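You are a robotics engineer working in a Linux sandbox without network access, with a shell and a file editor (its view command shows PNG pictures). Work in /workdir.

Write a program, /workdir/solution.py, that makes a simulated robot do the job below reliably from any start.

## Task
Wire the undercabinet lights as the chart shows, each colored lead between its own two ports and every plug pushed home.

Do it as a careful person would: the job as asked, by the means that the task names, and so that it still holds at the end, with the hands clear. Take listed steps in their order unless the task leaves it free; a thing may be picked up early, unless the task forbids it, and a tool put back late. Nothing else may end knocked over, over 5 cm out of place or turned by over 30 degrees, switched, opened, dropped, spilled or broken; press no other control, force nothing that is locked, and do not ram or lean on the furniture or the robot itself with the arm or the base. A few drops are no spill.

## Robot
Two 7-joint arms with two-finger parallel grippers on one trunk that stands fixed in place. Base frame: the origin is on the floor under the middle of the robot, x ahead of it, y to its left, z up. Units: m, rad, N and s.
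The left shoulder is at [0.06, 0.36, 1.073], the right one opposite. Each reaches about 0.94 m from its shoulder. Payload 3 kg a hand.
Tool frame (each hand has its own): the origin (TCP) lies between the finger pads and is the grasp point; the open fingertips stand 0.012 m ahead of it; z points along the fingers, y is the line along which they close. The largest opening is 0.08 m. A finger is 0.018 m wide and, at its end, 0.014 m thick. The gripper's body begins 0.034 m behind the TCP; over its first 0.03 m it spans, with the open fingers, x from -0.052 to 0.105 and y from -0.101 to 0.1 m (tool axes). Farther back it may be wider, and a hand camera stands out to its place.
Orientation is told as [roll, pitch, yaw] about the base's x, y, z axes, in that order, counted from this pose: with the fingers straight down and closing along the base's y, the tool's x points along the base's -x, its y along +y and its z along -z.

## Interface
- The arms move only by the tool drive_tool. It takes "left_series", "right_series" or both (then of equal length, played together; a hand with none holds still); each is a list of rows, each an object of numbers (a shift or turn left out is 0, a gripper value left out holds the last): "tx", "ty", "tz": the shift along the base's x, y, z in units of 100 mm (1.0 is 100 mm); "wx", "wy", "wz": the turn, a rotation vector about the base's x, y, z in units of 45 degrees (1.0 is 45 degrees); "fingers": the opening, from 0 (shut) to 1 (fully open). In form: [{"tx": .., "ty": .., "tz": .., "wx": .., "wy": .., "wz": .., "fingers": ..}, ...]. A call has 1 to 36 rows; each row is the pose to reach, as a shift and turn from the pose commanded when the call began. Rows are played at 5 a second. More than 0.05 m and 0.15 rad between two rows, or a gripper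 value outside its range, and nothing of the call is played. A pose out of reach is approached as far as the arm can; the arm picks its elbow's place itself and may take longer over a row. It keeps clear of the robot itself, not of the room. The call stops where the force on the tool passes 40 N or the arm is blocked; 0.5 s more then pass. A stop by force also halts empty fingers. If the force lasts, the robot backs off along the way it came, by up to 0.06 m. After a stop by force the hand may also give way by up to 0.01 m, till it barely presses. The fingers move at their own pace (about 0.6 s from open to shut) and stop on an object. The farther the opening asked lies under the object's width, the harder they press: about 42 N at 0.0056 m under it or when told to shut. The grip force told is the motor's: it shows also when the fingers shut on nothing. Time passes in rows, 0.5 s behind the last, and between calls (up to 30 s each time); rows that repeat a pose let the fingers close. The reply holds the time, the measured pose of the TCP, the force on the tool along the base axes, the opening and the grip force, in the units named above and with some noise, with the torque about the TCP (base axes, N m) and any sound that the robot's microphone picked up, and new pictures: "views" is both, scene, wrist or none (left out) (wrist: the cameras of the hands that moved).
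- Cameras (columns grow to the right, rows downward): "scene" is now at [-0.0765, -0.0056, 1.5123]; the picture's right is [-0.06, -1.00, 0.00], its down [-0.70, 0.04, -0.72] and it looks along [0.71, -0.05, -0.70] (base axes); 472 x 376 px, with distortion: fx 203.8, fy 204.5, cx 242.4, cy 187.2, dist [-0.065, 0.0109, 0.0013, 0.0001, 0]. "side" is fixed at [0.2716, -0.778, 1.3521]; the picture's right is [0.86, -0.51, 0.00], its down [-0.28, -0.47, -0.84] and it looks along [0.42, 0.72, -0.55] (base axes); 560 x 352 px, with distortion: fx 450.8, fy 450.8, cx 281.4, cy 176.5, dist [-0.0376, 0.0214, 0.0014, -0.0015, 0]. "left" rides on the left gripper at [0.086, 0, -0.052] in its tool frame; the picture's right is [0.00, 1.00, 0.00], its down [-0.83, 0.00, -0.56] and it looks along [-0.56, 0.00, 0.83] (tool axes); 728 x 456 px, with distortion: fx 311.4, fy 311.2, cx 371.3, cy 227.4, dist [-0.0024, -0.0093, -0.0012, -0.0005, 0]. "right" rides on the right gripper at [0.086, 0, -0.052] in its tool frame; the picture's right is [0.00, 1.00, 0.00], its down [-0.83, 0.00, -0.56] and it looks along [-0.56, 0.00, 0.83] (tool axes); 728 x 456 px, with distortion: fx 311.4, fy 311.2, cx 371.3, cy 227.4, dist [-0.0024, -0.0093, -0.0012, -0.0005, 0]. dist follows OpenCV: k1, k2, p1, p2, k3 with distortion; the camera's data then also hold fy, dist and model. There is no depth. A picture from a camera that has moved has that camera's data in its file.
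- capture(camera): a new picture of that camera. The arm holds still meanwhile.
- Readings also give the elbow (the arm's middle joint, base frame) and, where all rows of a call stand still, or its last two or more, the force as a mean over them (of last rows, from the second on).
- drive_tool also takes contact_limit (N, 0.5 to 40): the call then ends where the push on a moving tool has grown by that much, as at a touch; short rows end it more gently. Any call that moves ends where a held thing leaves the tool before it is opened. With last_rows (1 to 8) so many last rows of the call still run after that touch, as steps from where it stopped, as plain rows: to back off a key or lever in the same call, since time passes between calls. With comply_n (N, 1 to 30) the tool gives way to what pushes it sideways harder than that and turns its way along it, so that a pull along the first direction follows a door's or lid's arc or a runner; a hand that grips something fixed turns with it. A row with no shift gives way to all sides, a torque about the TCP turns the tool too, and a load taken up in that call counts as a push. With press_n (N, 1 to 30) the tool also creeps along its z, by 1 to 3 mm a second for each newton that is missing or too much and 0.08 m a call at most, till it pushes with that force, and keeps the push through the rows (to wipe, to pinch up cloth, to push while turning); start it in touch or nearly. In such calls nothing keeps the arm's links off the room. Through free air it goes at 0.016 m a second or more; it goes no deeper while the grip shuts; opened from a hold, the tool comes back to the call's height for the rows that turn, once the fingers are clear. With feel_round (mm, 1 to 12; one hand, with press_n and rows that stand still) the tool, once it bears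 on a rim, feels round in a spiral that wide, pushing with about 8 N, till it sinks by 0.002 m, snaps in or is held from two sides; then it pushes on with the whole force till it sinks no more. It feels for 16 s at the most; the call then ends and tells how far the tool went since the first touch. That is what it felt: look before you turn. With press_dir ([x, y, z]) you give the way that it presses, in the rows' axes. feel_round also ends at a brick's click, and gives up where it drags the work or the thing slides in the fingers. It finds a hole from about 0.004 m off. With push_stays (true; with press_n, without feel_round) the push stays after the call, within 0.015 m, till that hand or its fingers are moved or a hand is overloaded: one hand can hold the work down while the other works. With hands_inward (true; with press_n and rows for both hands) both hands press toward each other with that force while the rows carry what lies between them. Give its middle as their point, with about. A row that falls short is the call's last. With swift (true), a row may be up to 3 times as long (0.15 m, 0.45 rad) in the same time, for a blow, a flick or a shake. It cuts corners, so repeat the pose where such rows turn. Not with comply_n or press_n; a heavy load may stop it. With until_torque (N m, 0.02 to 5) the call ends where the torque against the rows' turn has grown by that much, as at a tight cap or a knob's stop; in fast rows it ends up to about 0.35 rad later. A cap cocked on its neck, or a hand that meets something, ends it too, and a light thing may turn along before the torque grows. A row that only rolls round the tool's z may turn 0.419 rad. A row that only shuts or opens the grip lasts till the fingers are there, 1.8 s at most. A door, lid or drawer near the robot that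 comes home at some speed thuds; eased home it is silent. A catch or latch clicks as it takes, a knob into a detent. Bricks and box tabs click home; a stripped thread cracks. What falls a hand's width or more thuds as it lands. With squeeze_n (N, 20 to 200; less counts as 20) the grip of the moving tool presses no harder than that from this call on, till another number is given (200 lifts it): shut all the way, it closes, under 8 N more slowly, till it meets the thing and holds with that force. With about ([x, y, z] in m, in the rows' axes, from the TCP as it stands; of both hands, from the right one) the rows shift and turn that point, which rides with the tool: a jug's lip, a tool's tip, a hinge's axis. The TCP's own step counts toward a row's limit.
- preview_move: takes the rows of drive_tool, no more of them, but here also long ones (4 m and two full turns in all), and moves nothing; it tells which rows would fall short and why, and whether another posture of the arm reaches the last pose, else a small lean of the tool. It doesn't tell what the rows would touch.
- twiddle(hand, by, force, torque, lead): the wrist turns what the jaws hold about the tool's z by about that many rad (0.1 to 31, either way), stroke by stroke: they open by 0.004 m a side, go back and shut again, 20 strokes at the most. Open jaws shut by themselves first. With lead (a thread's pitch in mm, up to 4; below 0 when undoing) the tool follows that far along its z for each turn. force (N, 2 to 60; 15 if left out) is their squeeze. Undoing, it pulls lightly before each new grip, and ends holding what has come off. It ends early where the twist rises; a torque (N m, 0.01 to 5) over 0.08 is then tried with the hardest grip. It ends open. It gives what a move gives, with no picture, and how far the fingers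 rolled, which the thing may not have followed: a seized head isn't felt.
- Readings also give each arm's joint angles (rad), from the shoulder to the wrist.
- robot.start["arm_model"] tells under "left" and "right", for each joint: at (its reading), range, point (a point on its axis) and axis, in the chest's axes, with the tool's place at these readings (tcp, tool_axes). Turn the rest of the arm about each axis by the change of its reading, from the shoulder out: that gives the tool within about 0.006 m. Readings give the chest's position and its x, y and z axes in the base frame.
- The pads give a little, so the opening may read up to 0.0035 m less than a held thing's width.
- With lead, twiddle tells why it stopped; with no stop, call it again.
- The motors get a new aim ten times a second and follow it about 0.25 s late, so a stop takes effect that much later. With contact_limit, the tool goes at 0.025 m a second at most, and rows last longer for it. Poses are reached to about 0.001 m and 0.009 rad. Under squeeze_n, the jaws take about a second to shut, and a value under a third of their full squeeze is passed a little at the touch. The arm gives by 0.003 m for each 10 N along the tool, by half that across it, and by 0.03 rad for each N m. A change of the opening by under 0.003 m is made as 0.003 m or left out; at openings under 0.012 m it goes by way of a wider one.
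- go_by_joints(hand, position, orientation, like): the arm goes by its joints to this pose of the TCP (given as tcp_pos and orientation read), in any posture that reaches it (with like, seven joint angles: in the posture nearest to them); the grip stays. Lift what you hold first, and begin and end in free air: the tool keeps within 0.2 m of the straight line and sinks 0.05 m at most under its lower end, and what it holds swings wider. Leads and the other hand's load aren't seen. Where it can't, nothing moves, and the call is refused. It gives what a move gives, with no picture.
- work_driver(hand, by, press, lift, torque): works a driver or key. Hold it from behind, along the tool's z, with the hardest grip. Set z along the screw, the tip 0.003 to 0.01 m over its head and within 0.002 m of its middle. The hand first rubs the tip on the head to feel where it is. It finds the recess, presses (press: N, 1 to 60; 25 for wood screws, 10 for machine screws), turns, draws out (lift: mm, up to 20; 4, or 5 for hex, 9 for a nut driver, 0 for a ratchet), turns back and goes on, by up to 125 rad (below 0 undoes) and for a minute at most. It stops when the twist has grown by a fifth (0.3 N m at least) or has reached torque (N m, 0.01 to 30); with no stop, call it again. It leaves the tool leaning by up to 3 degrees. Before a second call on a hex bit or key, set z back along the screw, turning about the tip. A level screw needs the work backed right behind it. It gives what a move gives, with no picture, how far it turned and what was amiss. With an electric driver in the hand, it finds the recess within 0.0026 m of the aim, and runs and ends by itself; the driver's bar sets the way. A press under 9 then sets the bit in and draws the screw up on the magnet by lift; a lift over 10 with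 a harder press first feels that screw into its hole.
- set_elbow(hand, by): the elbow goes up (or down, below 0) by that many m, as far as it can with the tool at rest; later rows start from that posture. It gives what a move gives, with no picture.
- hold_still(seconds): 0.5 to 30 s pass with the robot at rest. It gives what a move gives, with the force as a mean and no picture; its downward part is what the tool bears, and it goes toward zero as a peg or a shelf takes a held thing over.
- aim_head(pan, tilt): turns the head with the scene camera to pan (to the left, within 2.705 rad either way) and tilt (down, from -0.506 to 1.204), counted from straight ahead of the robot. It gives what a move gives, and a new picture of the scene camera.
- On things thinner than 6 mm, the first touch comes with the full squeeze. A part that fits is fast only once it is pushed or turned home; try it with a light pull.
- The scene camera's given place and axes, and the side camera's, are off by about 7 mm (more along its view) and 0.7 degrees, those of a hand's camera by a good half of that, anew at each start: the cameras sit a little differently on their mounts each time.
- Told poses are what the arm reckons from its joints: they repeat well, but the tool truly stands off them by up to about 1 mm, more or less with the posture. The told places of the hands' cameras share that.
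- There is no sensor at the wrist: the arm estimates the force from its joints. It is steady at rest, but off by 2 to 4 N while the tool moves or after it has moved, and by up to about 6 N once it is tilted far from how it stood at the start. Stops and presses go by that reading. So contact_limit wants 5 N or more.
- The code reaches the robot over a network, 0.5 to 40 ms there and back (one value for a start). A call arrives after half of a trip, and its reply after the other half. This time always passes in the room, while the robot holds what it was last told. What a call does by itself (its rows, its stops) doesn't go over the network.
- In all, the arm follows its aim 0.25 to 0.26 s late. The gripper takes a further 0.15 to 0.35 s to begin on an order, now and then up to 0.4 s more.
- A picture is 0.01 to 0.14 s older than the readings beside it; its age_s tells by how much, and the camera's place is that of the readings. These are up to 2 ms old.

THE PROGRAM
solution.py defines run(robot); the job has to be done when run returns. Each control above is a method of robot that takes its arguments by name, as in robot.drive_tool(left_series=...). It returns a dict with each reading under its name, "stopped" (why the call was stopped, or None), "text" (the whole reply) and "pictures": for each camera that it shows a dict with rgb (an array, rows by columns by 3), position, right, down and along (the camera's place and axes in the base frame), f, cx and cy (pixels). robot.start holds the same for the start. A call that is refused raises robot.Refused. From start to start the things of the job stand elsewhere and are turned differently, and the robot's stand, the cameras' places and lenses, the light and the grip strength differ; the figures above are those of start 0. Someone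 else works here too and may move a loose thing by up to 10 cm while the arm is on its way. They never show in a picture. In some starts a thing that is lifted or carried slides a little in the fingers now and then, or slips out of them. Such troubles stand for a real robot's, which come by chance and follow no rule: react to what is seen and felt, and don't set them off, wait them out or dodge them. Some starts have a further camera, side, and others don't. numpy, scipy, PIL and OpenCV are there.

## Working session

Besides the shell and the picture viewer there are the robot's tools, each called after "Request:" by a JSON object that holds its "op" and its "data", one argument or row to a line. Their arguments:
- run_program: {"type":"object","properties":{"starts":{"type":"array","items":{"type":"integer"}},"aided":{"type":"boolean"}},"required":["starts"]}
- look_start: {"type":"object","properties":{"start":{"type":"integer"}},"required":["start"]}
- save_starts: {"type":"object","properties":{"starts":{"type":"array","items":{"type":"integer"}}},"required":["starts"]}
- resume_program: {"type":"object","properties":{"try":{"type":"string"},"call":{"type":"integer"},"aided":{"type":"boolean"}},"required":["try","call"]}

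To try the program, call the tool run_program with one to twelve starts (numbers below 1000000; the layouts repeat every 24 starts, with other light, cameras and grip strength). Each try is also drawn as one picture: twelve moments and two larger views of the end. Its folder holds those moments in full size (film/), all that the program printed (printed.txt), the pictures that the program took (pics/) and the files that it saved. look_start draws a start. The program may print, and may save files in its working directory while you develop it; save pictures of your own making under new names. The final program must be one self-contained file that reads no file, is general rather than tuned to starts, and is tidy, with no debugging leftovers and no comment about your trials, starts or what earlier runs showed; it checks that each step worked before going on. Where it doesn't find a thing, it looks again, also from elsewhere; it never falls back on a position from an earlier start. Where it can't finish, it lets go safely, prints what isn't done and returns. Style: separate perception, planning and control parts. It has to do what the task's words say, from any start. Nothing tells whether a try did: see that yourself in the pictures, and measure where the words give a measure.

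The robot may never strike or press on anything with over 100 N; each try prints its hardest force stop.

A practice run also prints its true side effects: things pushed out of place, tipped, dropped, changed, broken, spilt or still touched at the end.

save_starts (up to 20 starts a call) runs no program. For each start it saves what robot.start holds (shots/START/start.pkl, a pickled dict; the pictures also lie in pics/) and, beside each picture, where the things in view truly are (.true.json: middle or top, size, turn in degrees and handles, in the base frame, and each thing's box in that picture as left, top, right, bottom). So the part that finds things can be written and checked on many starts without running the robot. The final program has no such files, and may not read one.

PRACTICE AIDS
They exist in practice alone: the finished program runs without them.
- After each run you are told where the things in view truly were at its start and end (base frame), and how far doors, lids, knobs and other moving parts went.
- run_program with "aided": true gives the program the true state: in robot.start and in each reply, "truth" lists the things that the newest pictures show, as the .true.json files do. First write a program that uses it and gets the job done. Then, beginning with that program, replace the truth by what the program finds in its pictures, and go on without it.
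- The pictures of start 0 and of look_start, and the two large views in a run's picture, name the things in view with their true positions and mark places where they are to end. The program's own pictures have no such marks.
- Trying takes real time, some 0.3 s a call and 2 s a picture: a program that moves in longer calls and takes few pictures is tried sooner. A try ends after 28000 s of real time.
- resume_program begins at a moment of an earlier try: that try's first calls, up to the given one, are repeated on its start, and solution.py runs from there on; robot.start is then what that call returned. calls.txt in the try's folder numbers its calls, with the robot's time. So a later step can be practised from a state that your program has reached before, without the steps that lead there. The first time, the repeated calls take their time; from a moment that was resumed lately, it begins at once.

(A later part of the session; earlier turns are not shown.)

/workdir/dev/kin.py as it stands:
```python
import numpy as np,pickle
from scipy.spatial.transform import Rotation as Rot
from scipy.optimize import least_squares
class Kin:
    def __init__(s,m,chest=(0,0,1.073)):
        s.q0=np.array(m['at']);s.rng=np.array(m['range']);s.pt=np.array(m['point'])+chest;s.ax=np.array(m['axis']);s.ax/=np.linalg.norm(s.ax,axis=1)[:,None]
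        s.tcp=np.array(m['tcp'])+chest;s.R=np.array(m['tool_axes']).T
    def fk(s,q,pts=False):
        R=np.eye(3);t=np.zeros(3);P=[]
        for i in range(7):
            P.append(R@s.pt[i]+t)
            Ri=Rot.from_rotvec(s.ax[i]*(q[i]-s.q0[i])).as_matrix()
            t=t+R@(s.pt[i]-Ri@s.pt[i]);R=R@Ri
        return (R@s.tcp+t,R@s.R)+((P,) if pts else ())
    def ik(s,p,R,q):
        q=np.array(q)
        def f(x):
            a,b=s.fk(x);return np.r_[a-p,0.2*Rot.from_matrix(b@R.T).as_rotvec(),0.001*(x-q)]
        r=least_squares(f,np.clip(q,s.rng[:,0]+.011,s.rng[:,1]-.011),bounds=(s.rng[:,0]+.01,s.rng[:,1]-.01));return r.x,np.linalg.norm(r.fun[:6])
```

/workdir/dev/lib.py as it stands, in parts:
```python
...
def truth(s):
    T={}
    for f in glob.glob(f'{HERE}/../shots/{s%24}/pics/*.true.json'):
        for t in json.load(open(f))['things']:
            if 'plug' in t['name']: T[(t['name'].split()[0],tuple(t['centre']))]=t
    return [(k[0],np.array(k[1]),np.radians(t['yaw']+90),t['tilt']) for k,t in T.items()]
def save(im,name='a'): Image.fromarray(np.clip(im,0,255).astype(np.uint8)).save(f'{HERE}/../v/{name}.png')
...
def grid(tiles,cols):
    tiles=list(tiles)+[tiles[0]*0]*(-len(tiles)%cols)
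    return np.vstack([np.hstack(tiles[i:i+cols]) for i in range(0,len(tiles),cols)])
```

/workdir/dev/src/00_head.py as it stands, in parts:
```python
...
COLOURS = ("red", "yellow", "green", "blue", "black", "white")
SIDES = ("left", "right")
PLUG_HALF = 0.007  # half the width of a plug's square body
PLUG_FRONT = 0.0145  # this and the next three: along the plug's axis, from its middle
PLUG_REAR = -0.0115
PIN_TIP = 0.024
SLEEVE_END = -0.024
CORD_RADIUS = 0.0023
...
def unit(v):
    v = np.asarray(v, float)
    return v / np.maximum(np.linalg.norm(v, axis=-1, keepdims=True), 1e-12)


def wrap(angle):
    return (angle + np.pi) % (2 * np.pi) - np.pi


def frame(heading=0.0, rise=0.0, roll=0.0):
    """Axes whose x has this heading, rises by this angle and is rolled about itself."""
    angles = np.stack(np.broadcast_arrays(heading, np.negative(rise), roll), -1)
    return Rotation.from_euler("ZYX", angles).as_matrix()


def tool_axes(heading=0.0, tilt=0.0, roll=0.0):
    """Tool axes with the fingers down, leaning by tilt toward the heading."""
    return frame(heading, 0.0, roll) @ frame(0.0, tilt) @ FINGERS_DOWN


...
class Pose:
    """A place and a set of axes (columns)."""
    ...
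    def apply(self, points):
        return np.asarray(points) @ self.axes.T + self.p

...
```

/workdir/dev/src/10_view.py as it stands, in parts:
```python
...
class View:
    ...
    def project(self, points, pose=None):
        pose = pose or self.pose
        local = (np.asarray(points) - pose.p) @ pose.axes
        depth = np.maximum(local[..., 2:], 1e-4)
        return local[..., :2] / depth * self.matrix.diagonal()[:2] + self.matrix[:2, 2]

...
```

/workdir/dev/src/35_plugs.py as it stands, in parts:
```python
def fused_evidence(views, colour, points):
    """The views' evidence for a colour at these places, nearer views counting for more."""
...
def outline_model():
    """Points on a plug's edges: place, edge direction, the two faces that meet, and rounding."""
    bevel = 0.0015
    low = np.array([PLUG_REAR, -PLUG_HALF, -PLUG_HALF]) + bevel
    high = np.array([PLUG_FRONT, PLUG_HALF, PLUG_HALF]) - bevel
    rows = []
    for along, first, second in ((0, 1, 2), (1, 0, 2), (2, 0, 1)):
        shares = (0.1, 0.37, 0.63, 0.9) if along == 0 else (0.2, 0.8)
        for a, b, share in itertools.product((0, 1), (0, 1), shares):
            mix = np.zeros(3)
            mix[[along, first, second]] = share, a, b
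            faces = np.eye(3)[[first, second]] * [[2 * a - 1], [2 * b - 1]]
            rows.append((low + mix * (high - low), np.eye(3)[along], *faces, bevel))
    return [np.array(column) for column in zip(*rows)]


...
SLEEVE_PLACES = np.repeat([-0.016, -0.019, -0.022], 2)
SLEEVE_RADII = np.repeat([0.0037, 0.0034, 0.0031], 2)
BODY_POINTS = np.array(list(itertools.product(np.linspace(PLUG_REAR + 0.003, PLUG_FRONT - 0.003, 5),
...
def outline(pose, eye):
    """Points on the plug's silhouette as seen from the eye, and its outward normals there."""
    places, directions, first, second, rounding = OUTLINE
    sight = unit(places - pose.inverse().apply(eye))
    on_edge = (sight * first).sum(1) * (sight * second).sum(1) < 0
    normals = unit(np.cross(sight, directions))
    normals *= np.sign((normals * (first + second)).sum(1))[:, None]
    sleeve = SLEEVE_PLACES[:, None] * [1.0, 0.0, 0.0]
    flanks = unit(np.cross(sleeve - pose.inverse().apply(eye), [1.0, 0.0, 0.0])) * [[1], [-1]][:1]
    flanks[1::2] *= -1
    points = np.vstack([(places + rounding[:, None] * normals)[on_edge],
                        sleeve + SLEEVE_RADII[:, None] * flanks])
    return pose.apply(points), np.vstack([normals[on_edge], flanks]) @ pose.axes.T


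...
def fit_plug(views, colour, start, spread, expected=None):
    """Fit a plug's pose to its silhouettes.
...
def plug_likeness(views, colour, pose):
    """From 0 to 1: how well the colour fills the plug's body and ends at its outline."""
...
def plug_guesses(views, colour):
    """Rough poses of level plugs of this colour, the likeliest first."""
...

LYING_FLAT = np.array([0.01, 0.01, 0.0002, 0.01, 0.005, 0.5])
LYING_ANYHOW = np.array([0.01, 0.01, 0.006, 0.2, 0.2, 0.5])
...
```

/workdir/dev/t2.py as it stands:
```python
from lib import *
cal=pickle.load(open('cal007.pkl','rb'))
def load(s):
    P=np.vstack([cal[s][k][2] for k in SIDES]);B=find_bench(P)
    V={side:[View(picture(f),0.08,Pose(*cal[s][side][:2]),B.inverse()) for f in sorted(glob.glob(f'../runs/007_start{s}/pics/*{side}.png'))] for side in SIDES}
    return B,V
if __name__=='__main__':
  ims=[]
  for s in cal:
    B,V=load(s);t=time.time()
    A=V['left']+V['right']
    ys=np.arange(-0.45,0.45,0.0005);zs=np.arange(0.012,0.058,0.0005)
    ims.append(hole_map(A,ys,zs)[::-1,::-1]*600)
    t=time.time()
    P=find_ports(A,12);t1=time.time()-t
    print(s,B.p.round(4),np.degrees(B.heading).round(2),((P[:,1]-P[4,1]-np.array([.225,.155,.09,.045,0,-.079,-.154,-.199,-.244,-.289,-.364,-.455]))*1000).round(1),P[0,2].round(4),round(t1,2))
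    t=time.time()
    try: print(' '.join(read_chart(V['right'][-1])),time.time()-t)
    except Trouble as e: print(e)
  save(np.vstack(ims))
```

View /workdir/v/a.png

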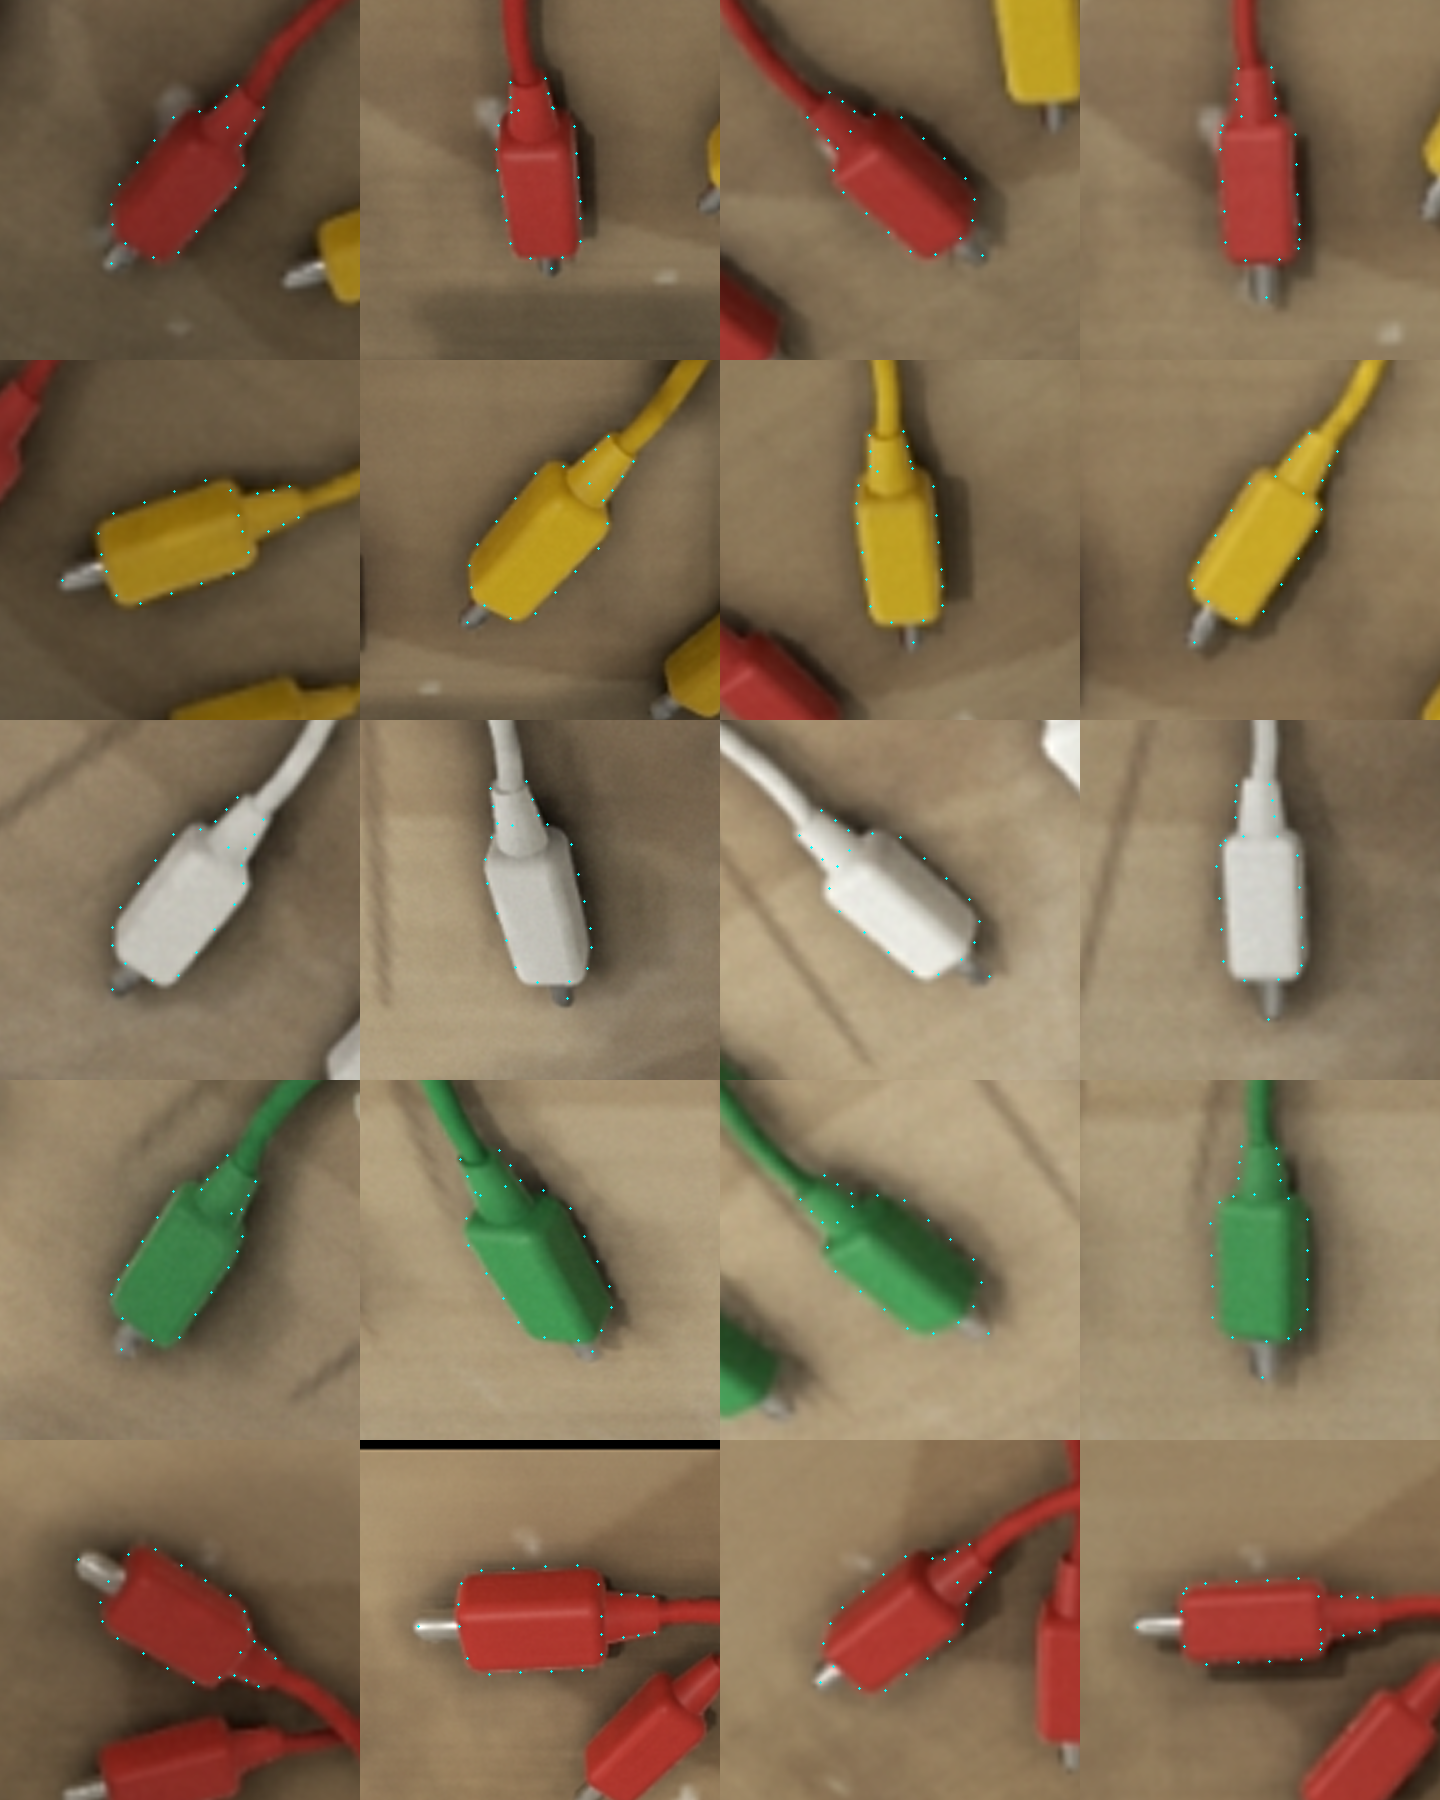

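```bash
cd /workdir/dev && sed -i 's/^PLUG_FRONT = 0.0145/PLUG_FRONT = 0.014/; s/^PLUG_REAR = -0.0115/PLUG_REAR = -0.012/' src/00_head.py && python3 - <<'E'
s=open('src/35_plugs.py').read()
s=s.replace("bevel = 0.0015","bevel = 0.0008").replace("shares = (0.1, 0.37, 0.63, 0.9) if along == 0 else (0.2, 0.8)","shares = (0.12, 0.37, 0.63, 0.88) if along == 0 else (0.22, 0.78)")
s=s.replace(" * [[1], [-1]][:1]","")
s=s.replace("[0.0037, 0.0034, 0.0031]","[0.0040, 0.0036, 0.0033]")
s=s[:s.index("LYING_FLAT =")]
s+='''LYING_FLAT = np.array([0.01, 0.01, 0.0002, 0.005, 0.005, 0.5])
LYING_ANYHOW = np.array([0.01, 0.01, 0.008, 0.06, 0.15, 0.5])


def settle_plug(views, colour, guess):
    """The pose of a loose plug: flat on the bench unless the views clearly say otherwise."""
    level = Pose(guess.p, frame(guess.heading))
    pose = fit_plug(views, colour, guess, LYING_ANYHOW, level)
    return pose


def overlaps(pose, other):
    """Whether a plug at this pose would share its place with the other plug or its sleeve."""
    body = pose.apply([(x, 0.0, 0.0) for x in (-0.008, 0.0, 0.008)])
    whole = other.apply([(x, 0.0, 0.0) for x in np.arange(-0.026, 0.012, 0.004)])
    return np.linalg.norm((body[:, None] - whole) * (1.0, 1.0, 0.25), axis=-1).min() < 0.0095


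def find_loose_plugs(views, colour, count, taken):
    """Up to so many poses of plugs of this colour, other than those already taken."""
    found = []
    for guess in plug_guesses(views, colour)[:12]:
        if any(overlaps(guess, other) for other in taken + [pose for q, pose in found if q > 0.6]):
            continue
        pose = settle_plug(views, colour, guess)
        found.append((plug_likeness(views, colour, pose), pose))
    chosen = []
    for likeness, pose in sorted(found, key=lambda entry: -entry[0]):
        if likeness > 0.3 and not any(overlaps(pose, other) for other in taken + chosen):
            chosen.append(pose)
    return chosen[:count]


def trace_cord(views, colour, pose, length=0.17, step=0.005, width=70):
    """Follow the cord from a plug's sleeve by a beam search; stop where it is lost."""
    swings, dips = (a.ravel() for a in np.meshgrid(np.linspace(-0.36, 0.36, 7), (-0.13, 0.0, 0.13)))
    bends = 4.0 * swings ** 2 + 5.0 * dips ** 2
    paths = pose.apply([[SLEEVE_END, 0.0, 0.0]])[None]
    headings = np.array([pose.heading + np.pi])
    rises, scores = np.array([-np.arcsin(pose.axes[2, 0])]), np.zeros((1, 1))
    for _ in range(round(length / step)):
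        heading, rise = (headings[:, None] + swings).ravel(), (rises[:, None] + dips).ravel()
        parents = np.repeat(np.arange(len(paths)), len(swings))
        ends = paths[parents, -1] + step * np.stack(
            [np.cos(heading) * np.cos(rise), np.sin(heading) * np.cos(rise), np.sin(rise)], 1)
        grounded = ends[:, 2] < CORD_RADIUS
        ends[grounded, 2], rise[grounded] = CORD_RADIUS, 0.0
        seen = fused_evidence(views, colour, np.stack([ends, (ends + paths[parents, -1]) / 2])).mean(0)
        total = (scores[parents, -1] + seen - np.tile(bends, len(paths))
                 - 4.0 * ends[:, 2] - 0.5 * rise ** 2 - 2.0 * (ends[:, 0] > 0))
        order = np.argsort(-total)[:6 * width]
        cells = np.c_[ends[order] / 0.0015, heading[order] / 0.2].round()
        keep = order[np.sort(np.unique(cells, axis=0, return_index=True)[1])[:width]]
        paths = np.concatenate([paths[parents[keep]], ends[keep, None]], 1)
        scores = np.c_[scores[parents[keep]], total[keep]]
        headings, rises = heading[keep], rise[keep]
    return paths[0, :max((scores[0] + 0.25 * np.arange(scores.shape[1])).argmax(), 2) + 1]


'''
open('src/35_plugs.py','w').write(s)
E
cat >> lib.py <<'E'
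def rr(p):
    h,r,ro=Rotation.from_matrix(p.axes).as_euler('ZYX',degrees=True);return -r,ro
def draw_leads(v,items):
    im=v.rgb.copy()
    for c,p,cord in items:
        cv2.polylines(im,[(v.project(cord)*8).round().astype(np.int32)],False,(0,255,255) if c!='white' else (0,0,255),1,cv2.LINE_AA,3)
        for q in v.project(outline(p,v.pose.p)[0]): cv2.circle(im,tuple(np.round(q).astype(int)),0,(0,255,255) if c!='white' else (0,0,255),-1)
    return im
E
cat > t6.py <<'E'
from t2 import *
E=[];tiles=[];np.set_printoptions(suppress=True)
for s in cal:
    B,V=load(s);T=truth(s);A=[V[k][i] for k in SIDES for i in map(int,sys.argv[1])]
    for v in A: v.evidence
    t=time.time();items=[]
    for c in COLOURS:
        for n,p in enumerate(find_loose_plugs(A,c,4,[])):
            q=plug_likeness(A,c,p)
            m=[(np.linalg.norm(B.apply(p.p)-tp),tp,h,tl) for cc,tp,h,tl in T if cc==c]
            d=min(m,key=lambda x:x[0]) if m else None
            if n<2: items.append((c,p,trace_cord(A,c,p)))
            if d and d[0]<0.01:
                e=(B.apply(p.p)-d[1])@frame(d[2])*1000
                E.append(np.r_[e,np.degrees(wrap(2*(p.heading-d[2]))/2),rr(p),abs(d[3]-90),q])
                if abs(d[3]-90)>2 or q<0.5 or abs(E[-1][3])>5 or abs(E[-1][4])>5: print(s,c,E[-1].round(1),d[1][2])
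            elif c!='green' or n>1: print(s,c,'extra',round(q,2),p.p.round(3))
    print('t %.2f'%(time.time()-t),len(items))
    tiles+=[draw_leads(V[k][2 if len(sys.argv)>2 else 1],items)[:300] for k in SIDES[::-1]]
E=np.array(E);F=E[E[:,6]<2];print(len(E),F.mean(0).round(2),F.std(0).round(2));save(grid(tiles,2))
E
python3 t6.py 15 x
```

```text
1 black extra 0.33 [-0.077 -0.015  0.041]
t 0.85 12
4 yellow [-1.  -1.3 -1.2  3.5 -5.2  6.2  0.   0.9] 0.747
4 yellow extra 0.31 [-0.123  0.319  0.037]
4 white [-0.7  1.9  1.6 -1.  -8.5 -6.2  2.   0.8] 0.749
t 0.83 12
9 green extra 0.52 [-0.17  -0.254  0.024]
t 0.82 12
t 0.77 12
13 red [-0.2  0.1  0.9  2.   3.2  3.4  5.   0.7] 0.748
13 green extra 0.35 [-0.04  -0.289  0.031]
t 0.83 12
14 yellow [ 0.   0.9  0.6  5.3 -9.4  7.2  0.   0.8] 0.747
14 yellow [-0.1 -1.5  3.3  6.7 -9.3  6.1  0.   0.8] 0.747
14 yellow extra 0.55 [-0.117  0.269  0.028]
t 0.82 12
60 [-0.36  0.16 -0.32  0.87 -1.5   0.61  0.02  0.81] [0.92 0.95 1.7  1.43 2.57 3.14 0.14 0.07]
```

View /workdir/v/a.png

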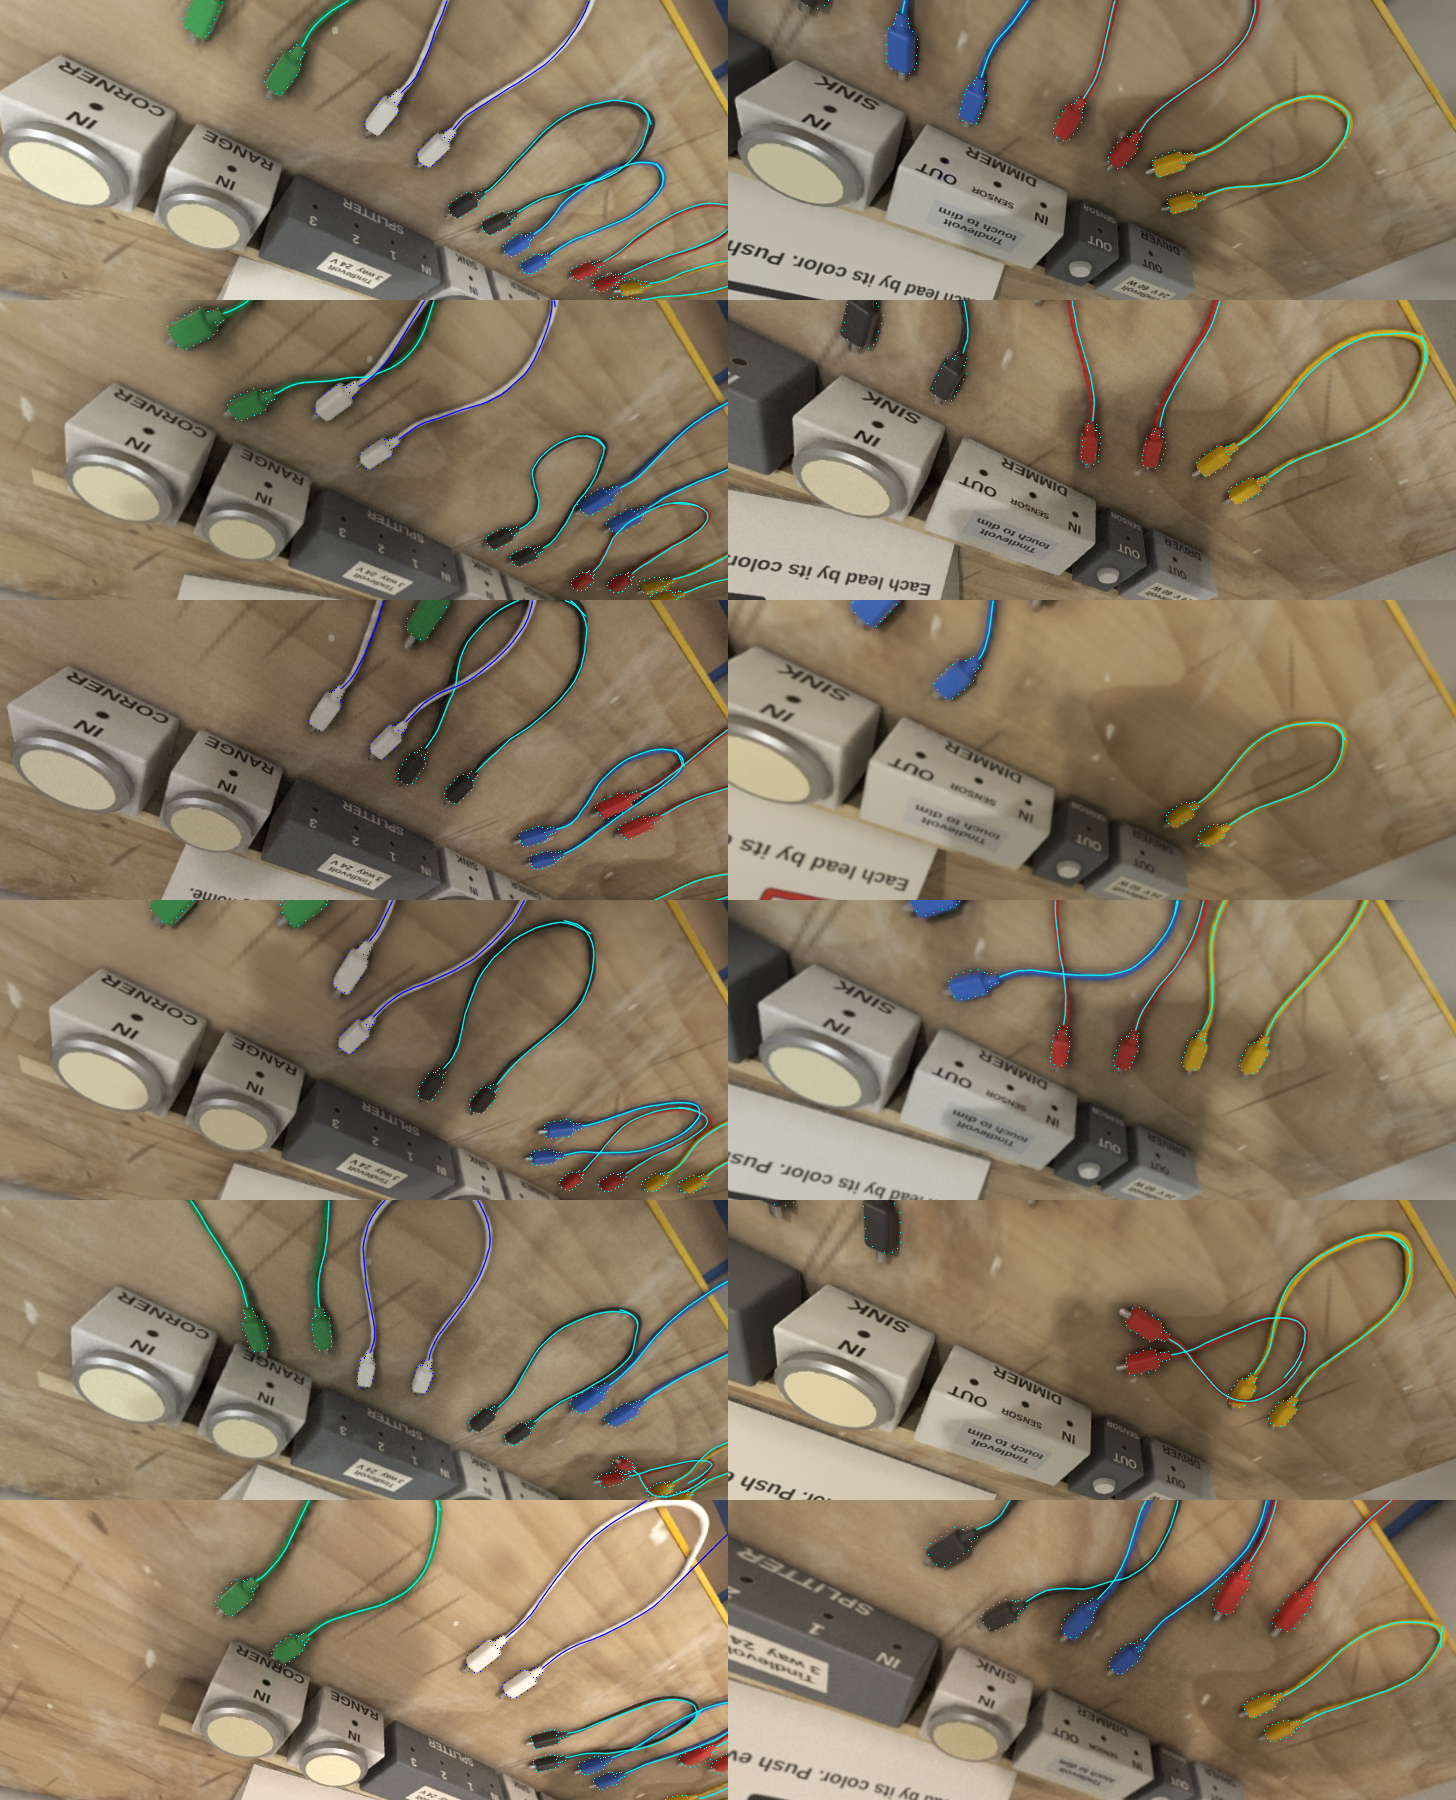

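```bash
cd /workdir/dev && cat > t8.py <<'E'
from t2 import *
from kin import Kin
np.set_printoptions(suppress=True,linewidth=160)
for s in (1,12):
    B,V=load(s);A=[V[k][i] for k in SIDES for i in (1,2,4,5)]
    o=[]
    for c in COLOURS:
        a,b=find_loose_plugs(A,c,2,[]);ca=trace_cord(A,c,a,0.2);cb=trace_cord(A,c,b,0.2)
        d=np.linalg.norm(cb-ca[30],axis=1);o.append((c,round(0.15+0.005*d.argmin(),3)))
    print(o)
st=pickle.load(open('../shots/0/start.pkl','rb'))
def wrist_dist(side,p,R):
    sh=np.array([0.06,0.36 if side=='left' else -0.36,1.073]);z=R[:,2];w=p-0.207*z;r=w-sh;r=unit(r-(r@z)*z);return np.linalg.norm(w-0.088*r-sh)
for side in SIDES:
    K=Kin(st['arm_model'][side]);print(side,K.rng.round(2).tolist(),K.pt[[1,3,5,6]].round(3).tolist())
    sg=1 if side=='left' else -1
    for p in ([0.7,0.0,0.755],[0.65,0.2*sg,0.755],[0.7,0.45*sg,0.755]):
      for tilt in (5,19):
        ok=[]
        for d in (1,-1):
            q=K.q0.copy();last=0
            for yaw in range(0,200,10):
                R=tool_axes(np.radians(d*yaw),np.radians(tilt));q,e=K.ik(np.array(p),R,q)
                if e>0.001: break
                last=d*yaw
            ok.append((last,round(wrist_dist(side,np.array(p),R),3),q[6].round(2)))
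        print(p,tilt,ok)
E
python3 t8.py | sed 's/np.float64//g'
```

```text
[('red', (0.315)), ('yellow', (0.315)), ('green', (0.31)), ('blue', (0.315)), ('black', (0.315)), ('white', (0.31))]
[('red', (0.315)), ('yellow', (0.315)), ('green', (0.315)), ('blue', (0.315)), ('black', (0.315)), ('white', (0.315))]
left [[-2.86, 2.86], [-1.73, 1.73], [-2.86, 2.86], [0.1, 3.04], [-2.86, 2.86], [-0.58, 3.12], [-3.65, 2.08]] [[0.06, 0.36, 1.073], [0.181, 0.326, 1.374], [0.55, 0.209, 1.311], [0.634, 0.182, 1.204]]
[0.7, 0.0, 0.755] 5 [(110, (0.67), (2.07)), (-190, (0.672), (-2.53))]
[0.7, 0.0, 0.755] 19 [(100, (0.709), (2.07)), (-180, (0.721), (-2.78))]
[0.65, 0.2, 0.755] 5 [(140, (0.551), (2.07)), (-190, (0.552), (-2.58))]
[0.65, 0.2, 0.755] 19 [(130, (0.597), (2.07)), (-190, (0.603), (-2.62))]
[0.7, 0.45, 0.755] 5 [(160, (0.585), (2.07)), (-190, (0.585), (-3.01))]
[0.7, 0.45, 0.755] 19 [(150, (0.63), (2.07)), (-190, (0.634), (-3.0))]
right [[-2.86, 2.86], [-1.73, 1.73], [-2.86, 2.86], [0.1, 3.04], [-2.86, 2.86], [-0.58, 3.12], [-3.65, 2.08]] [[0.06, -0.36, 1.073], [0.015, -0.356, 1.396], [0.393, -0.286, 1.313], [0.479, -0.271, 1.206]]
[0.7, 0.0, 0.755] 5 [(190, (0.672), (-2.54)), (-110, (0.67), (2.07))]
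[0.7, 0.0, 0.755] 19 [(180, (0.721), (-2.78)), (-100, (0.709), (2.07))]
[0.65, -0.2, 0.755] 5 [(190, (0.552), (-2.6)), (-140, (0.551), (2.07))]
[0.65, -0.2, 0.755] 19 [(190, (0.603), (-2.63)), (-130, (0.597), (2.07))]
[0.7, -0.45, 0.755] 5 [(190, (0.585), (-3.02)), (-160, (0.585), (2.07))]
[0.7, -0.45, 0.755] 19 [(190, (0.634), (-3.02)), (-150, (0.63), (2.07))]
```

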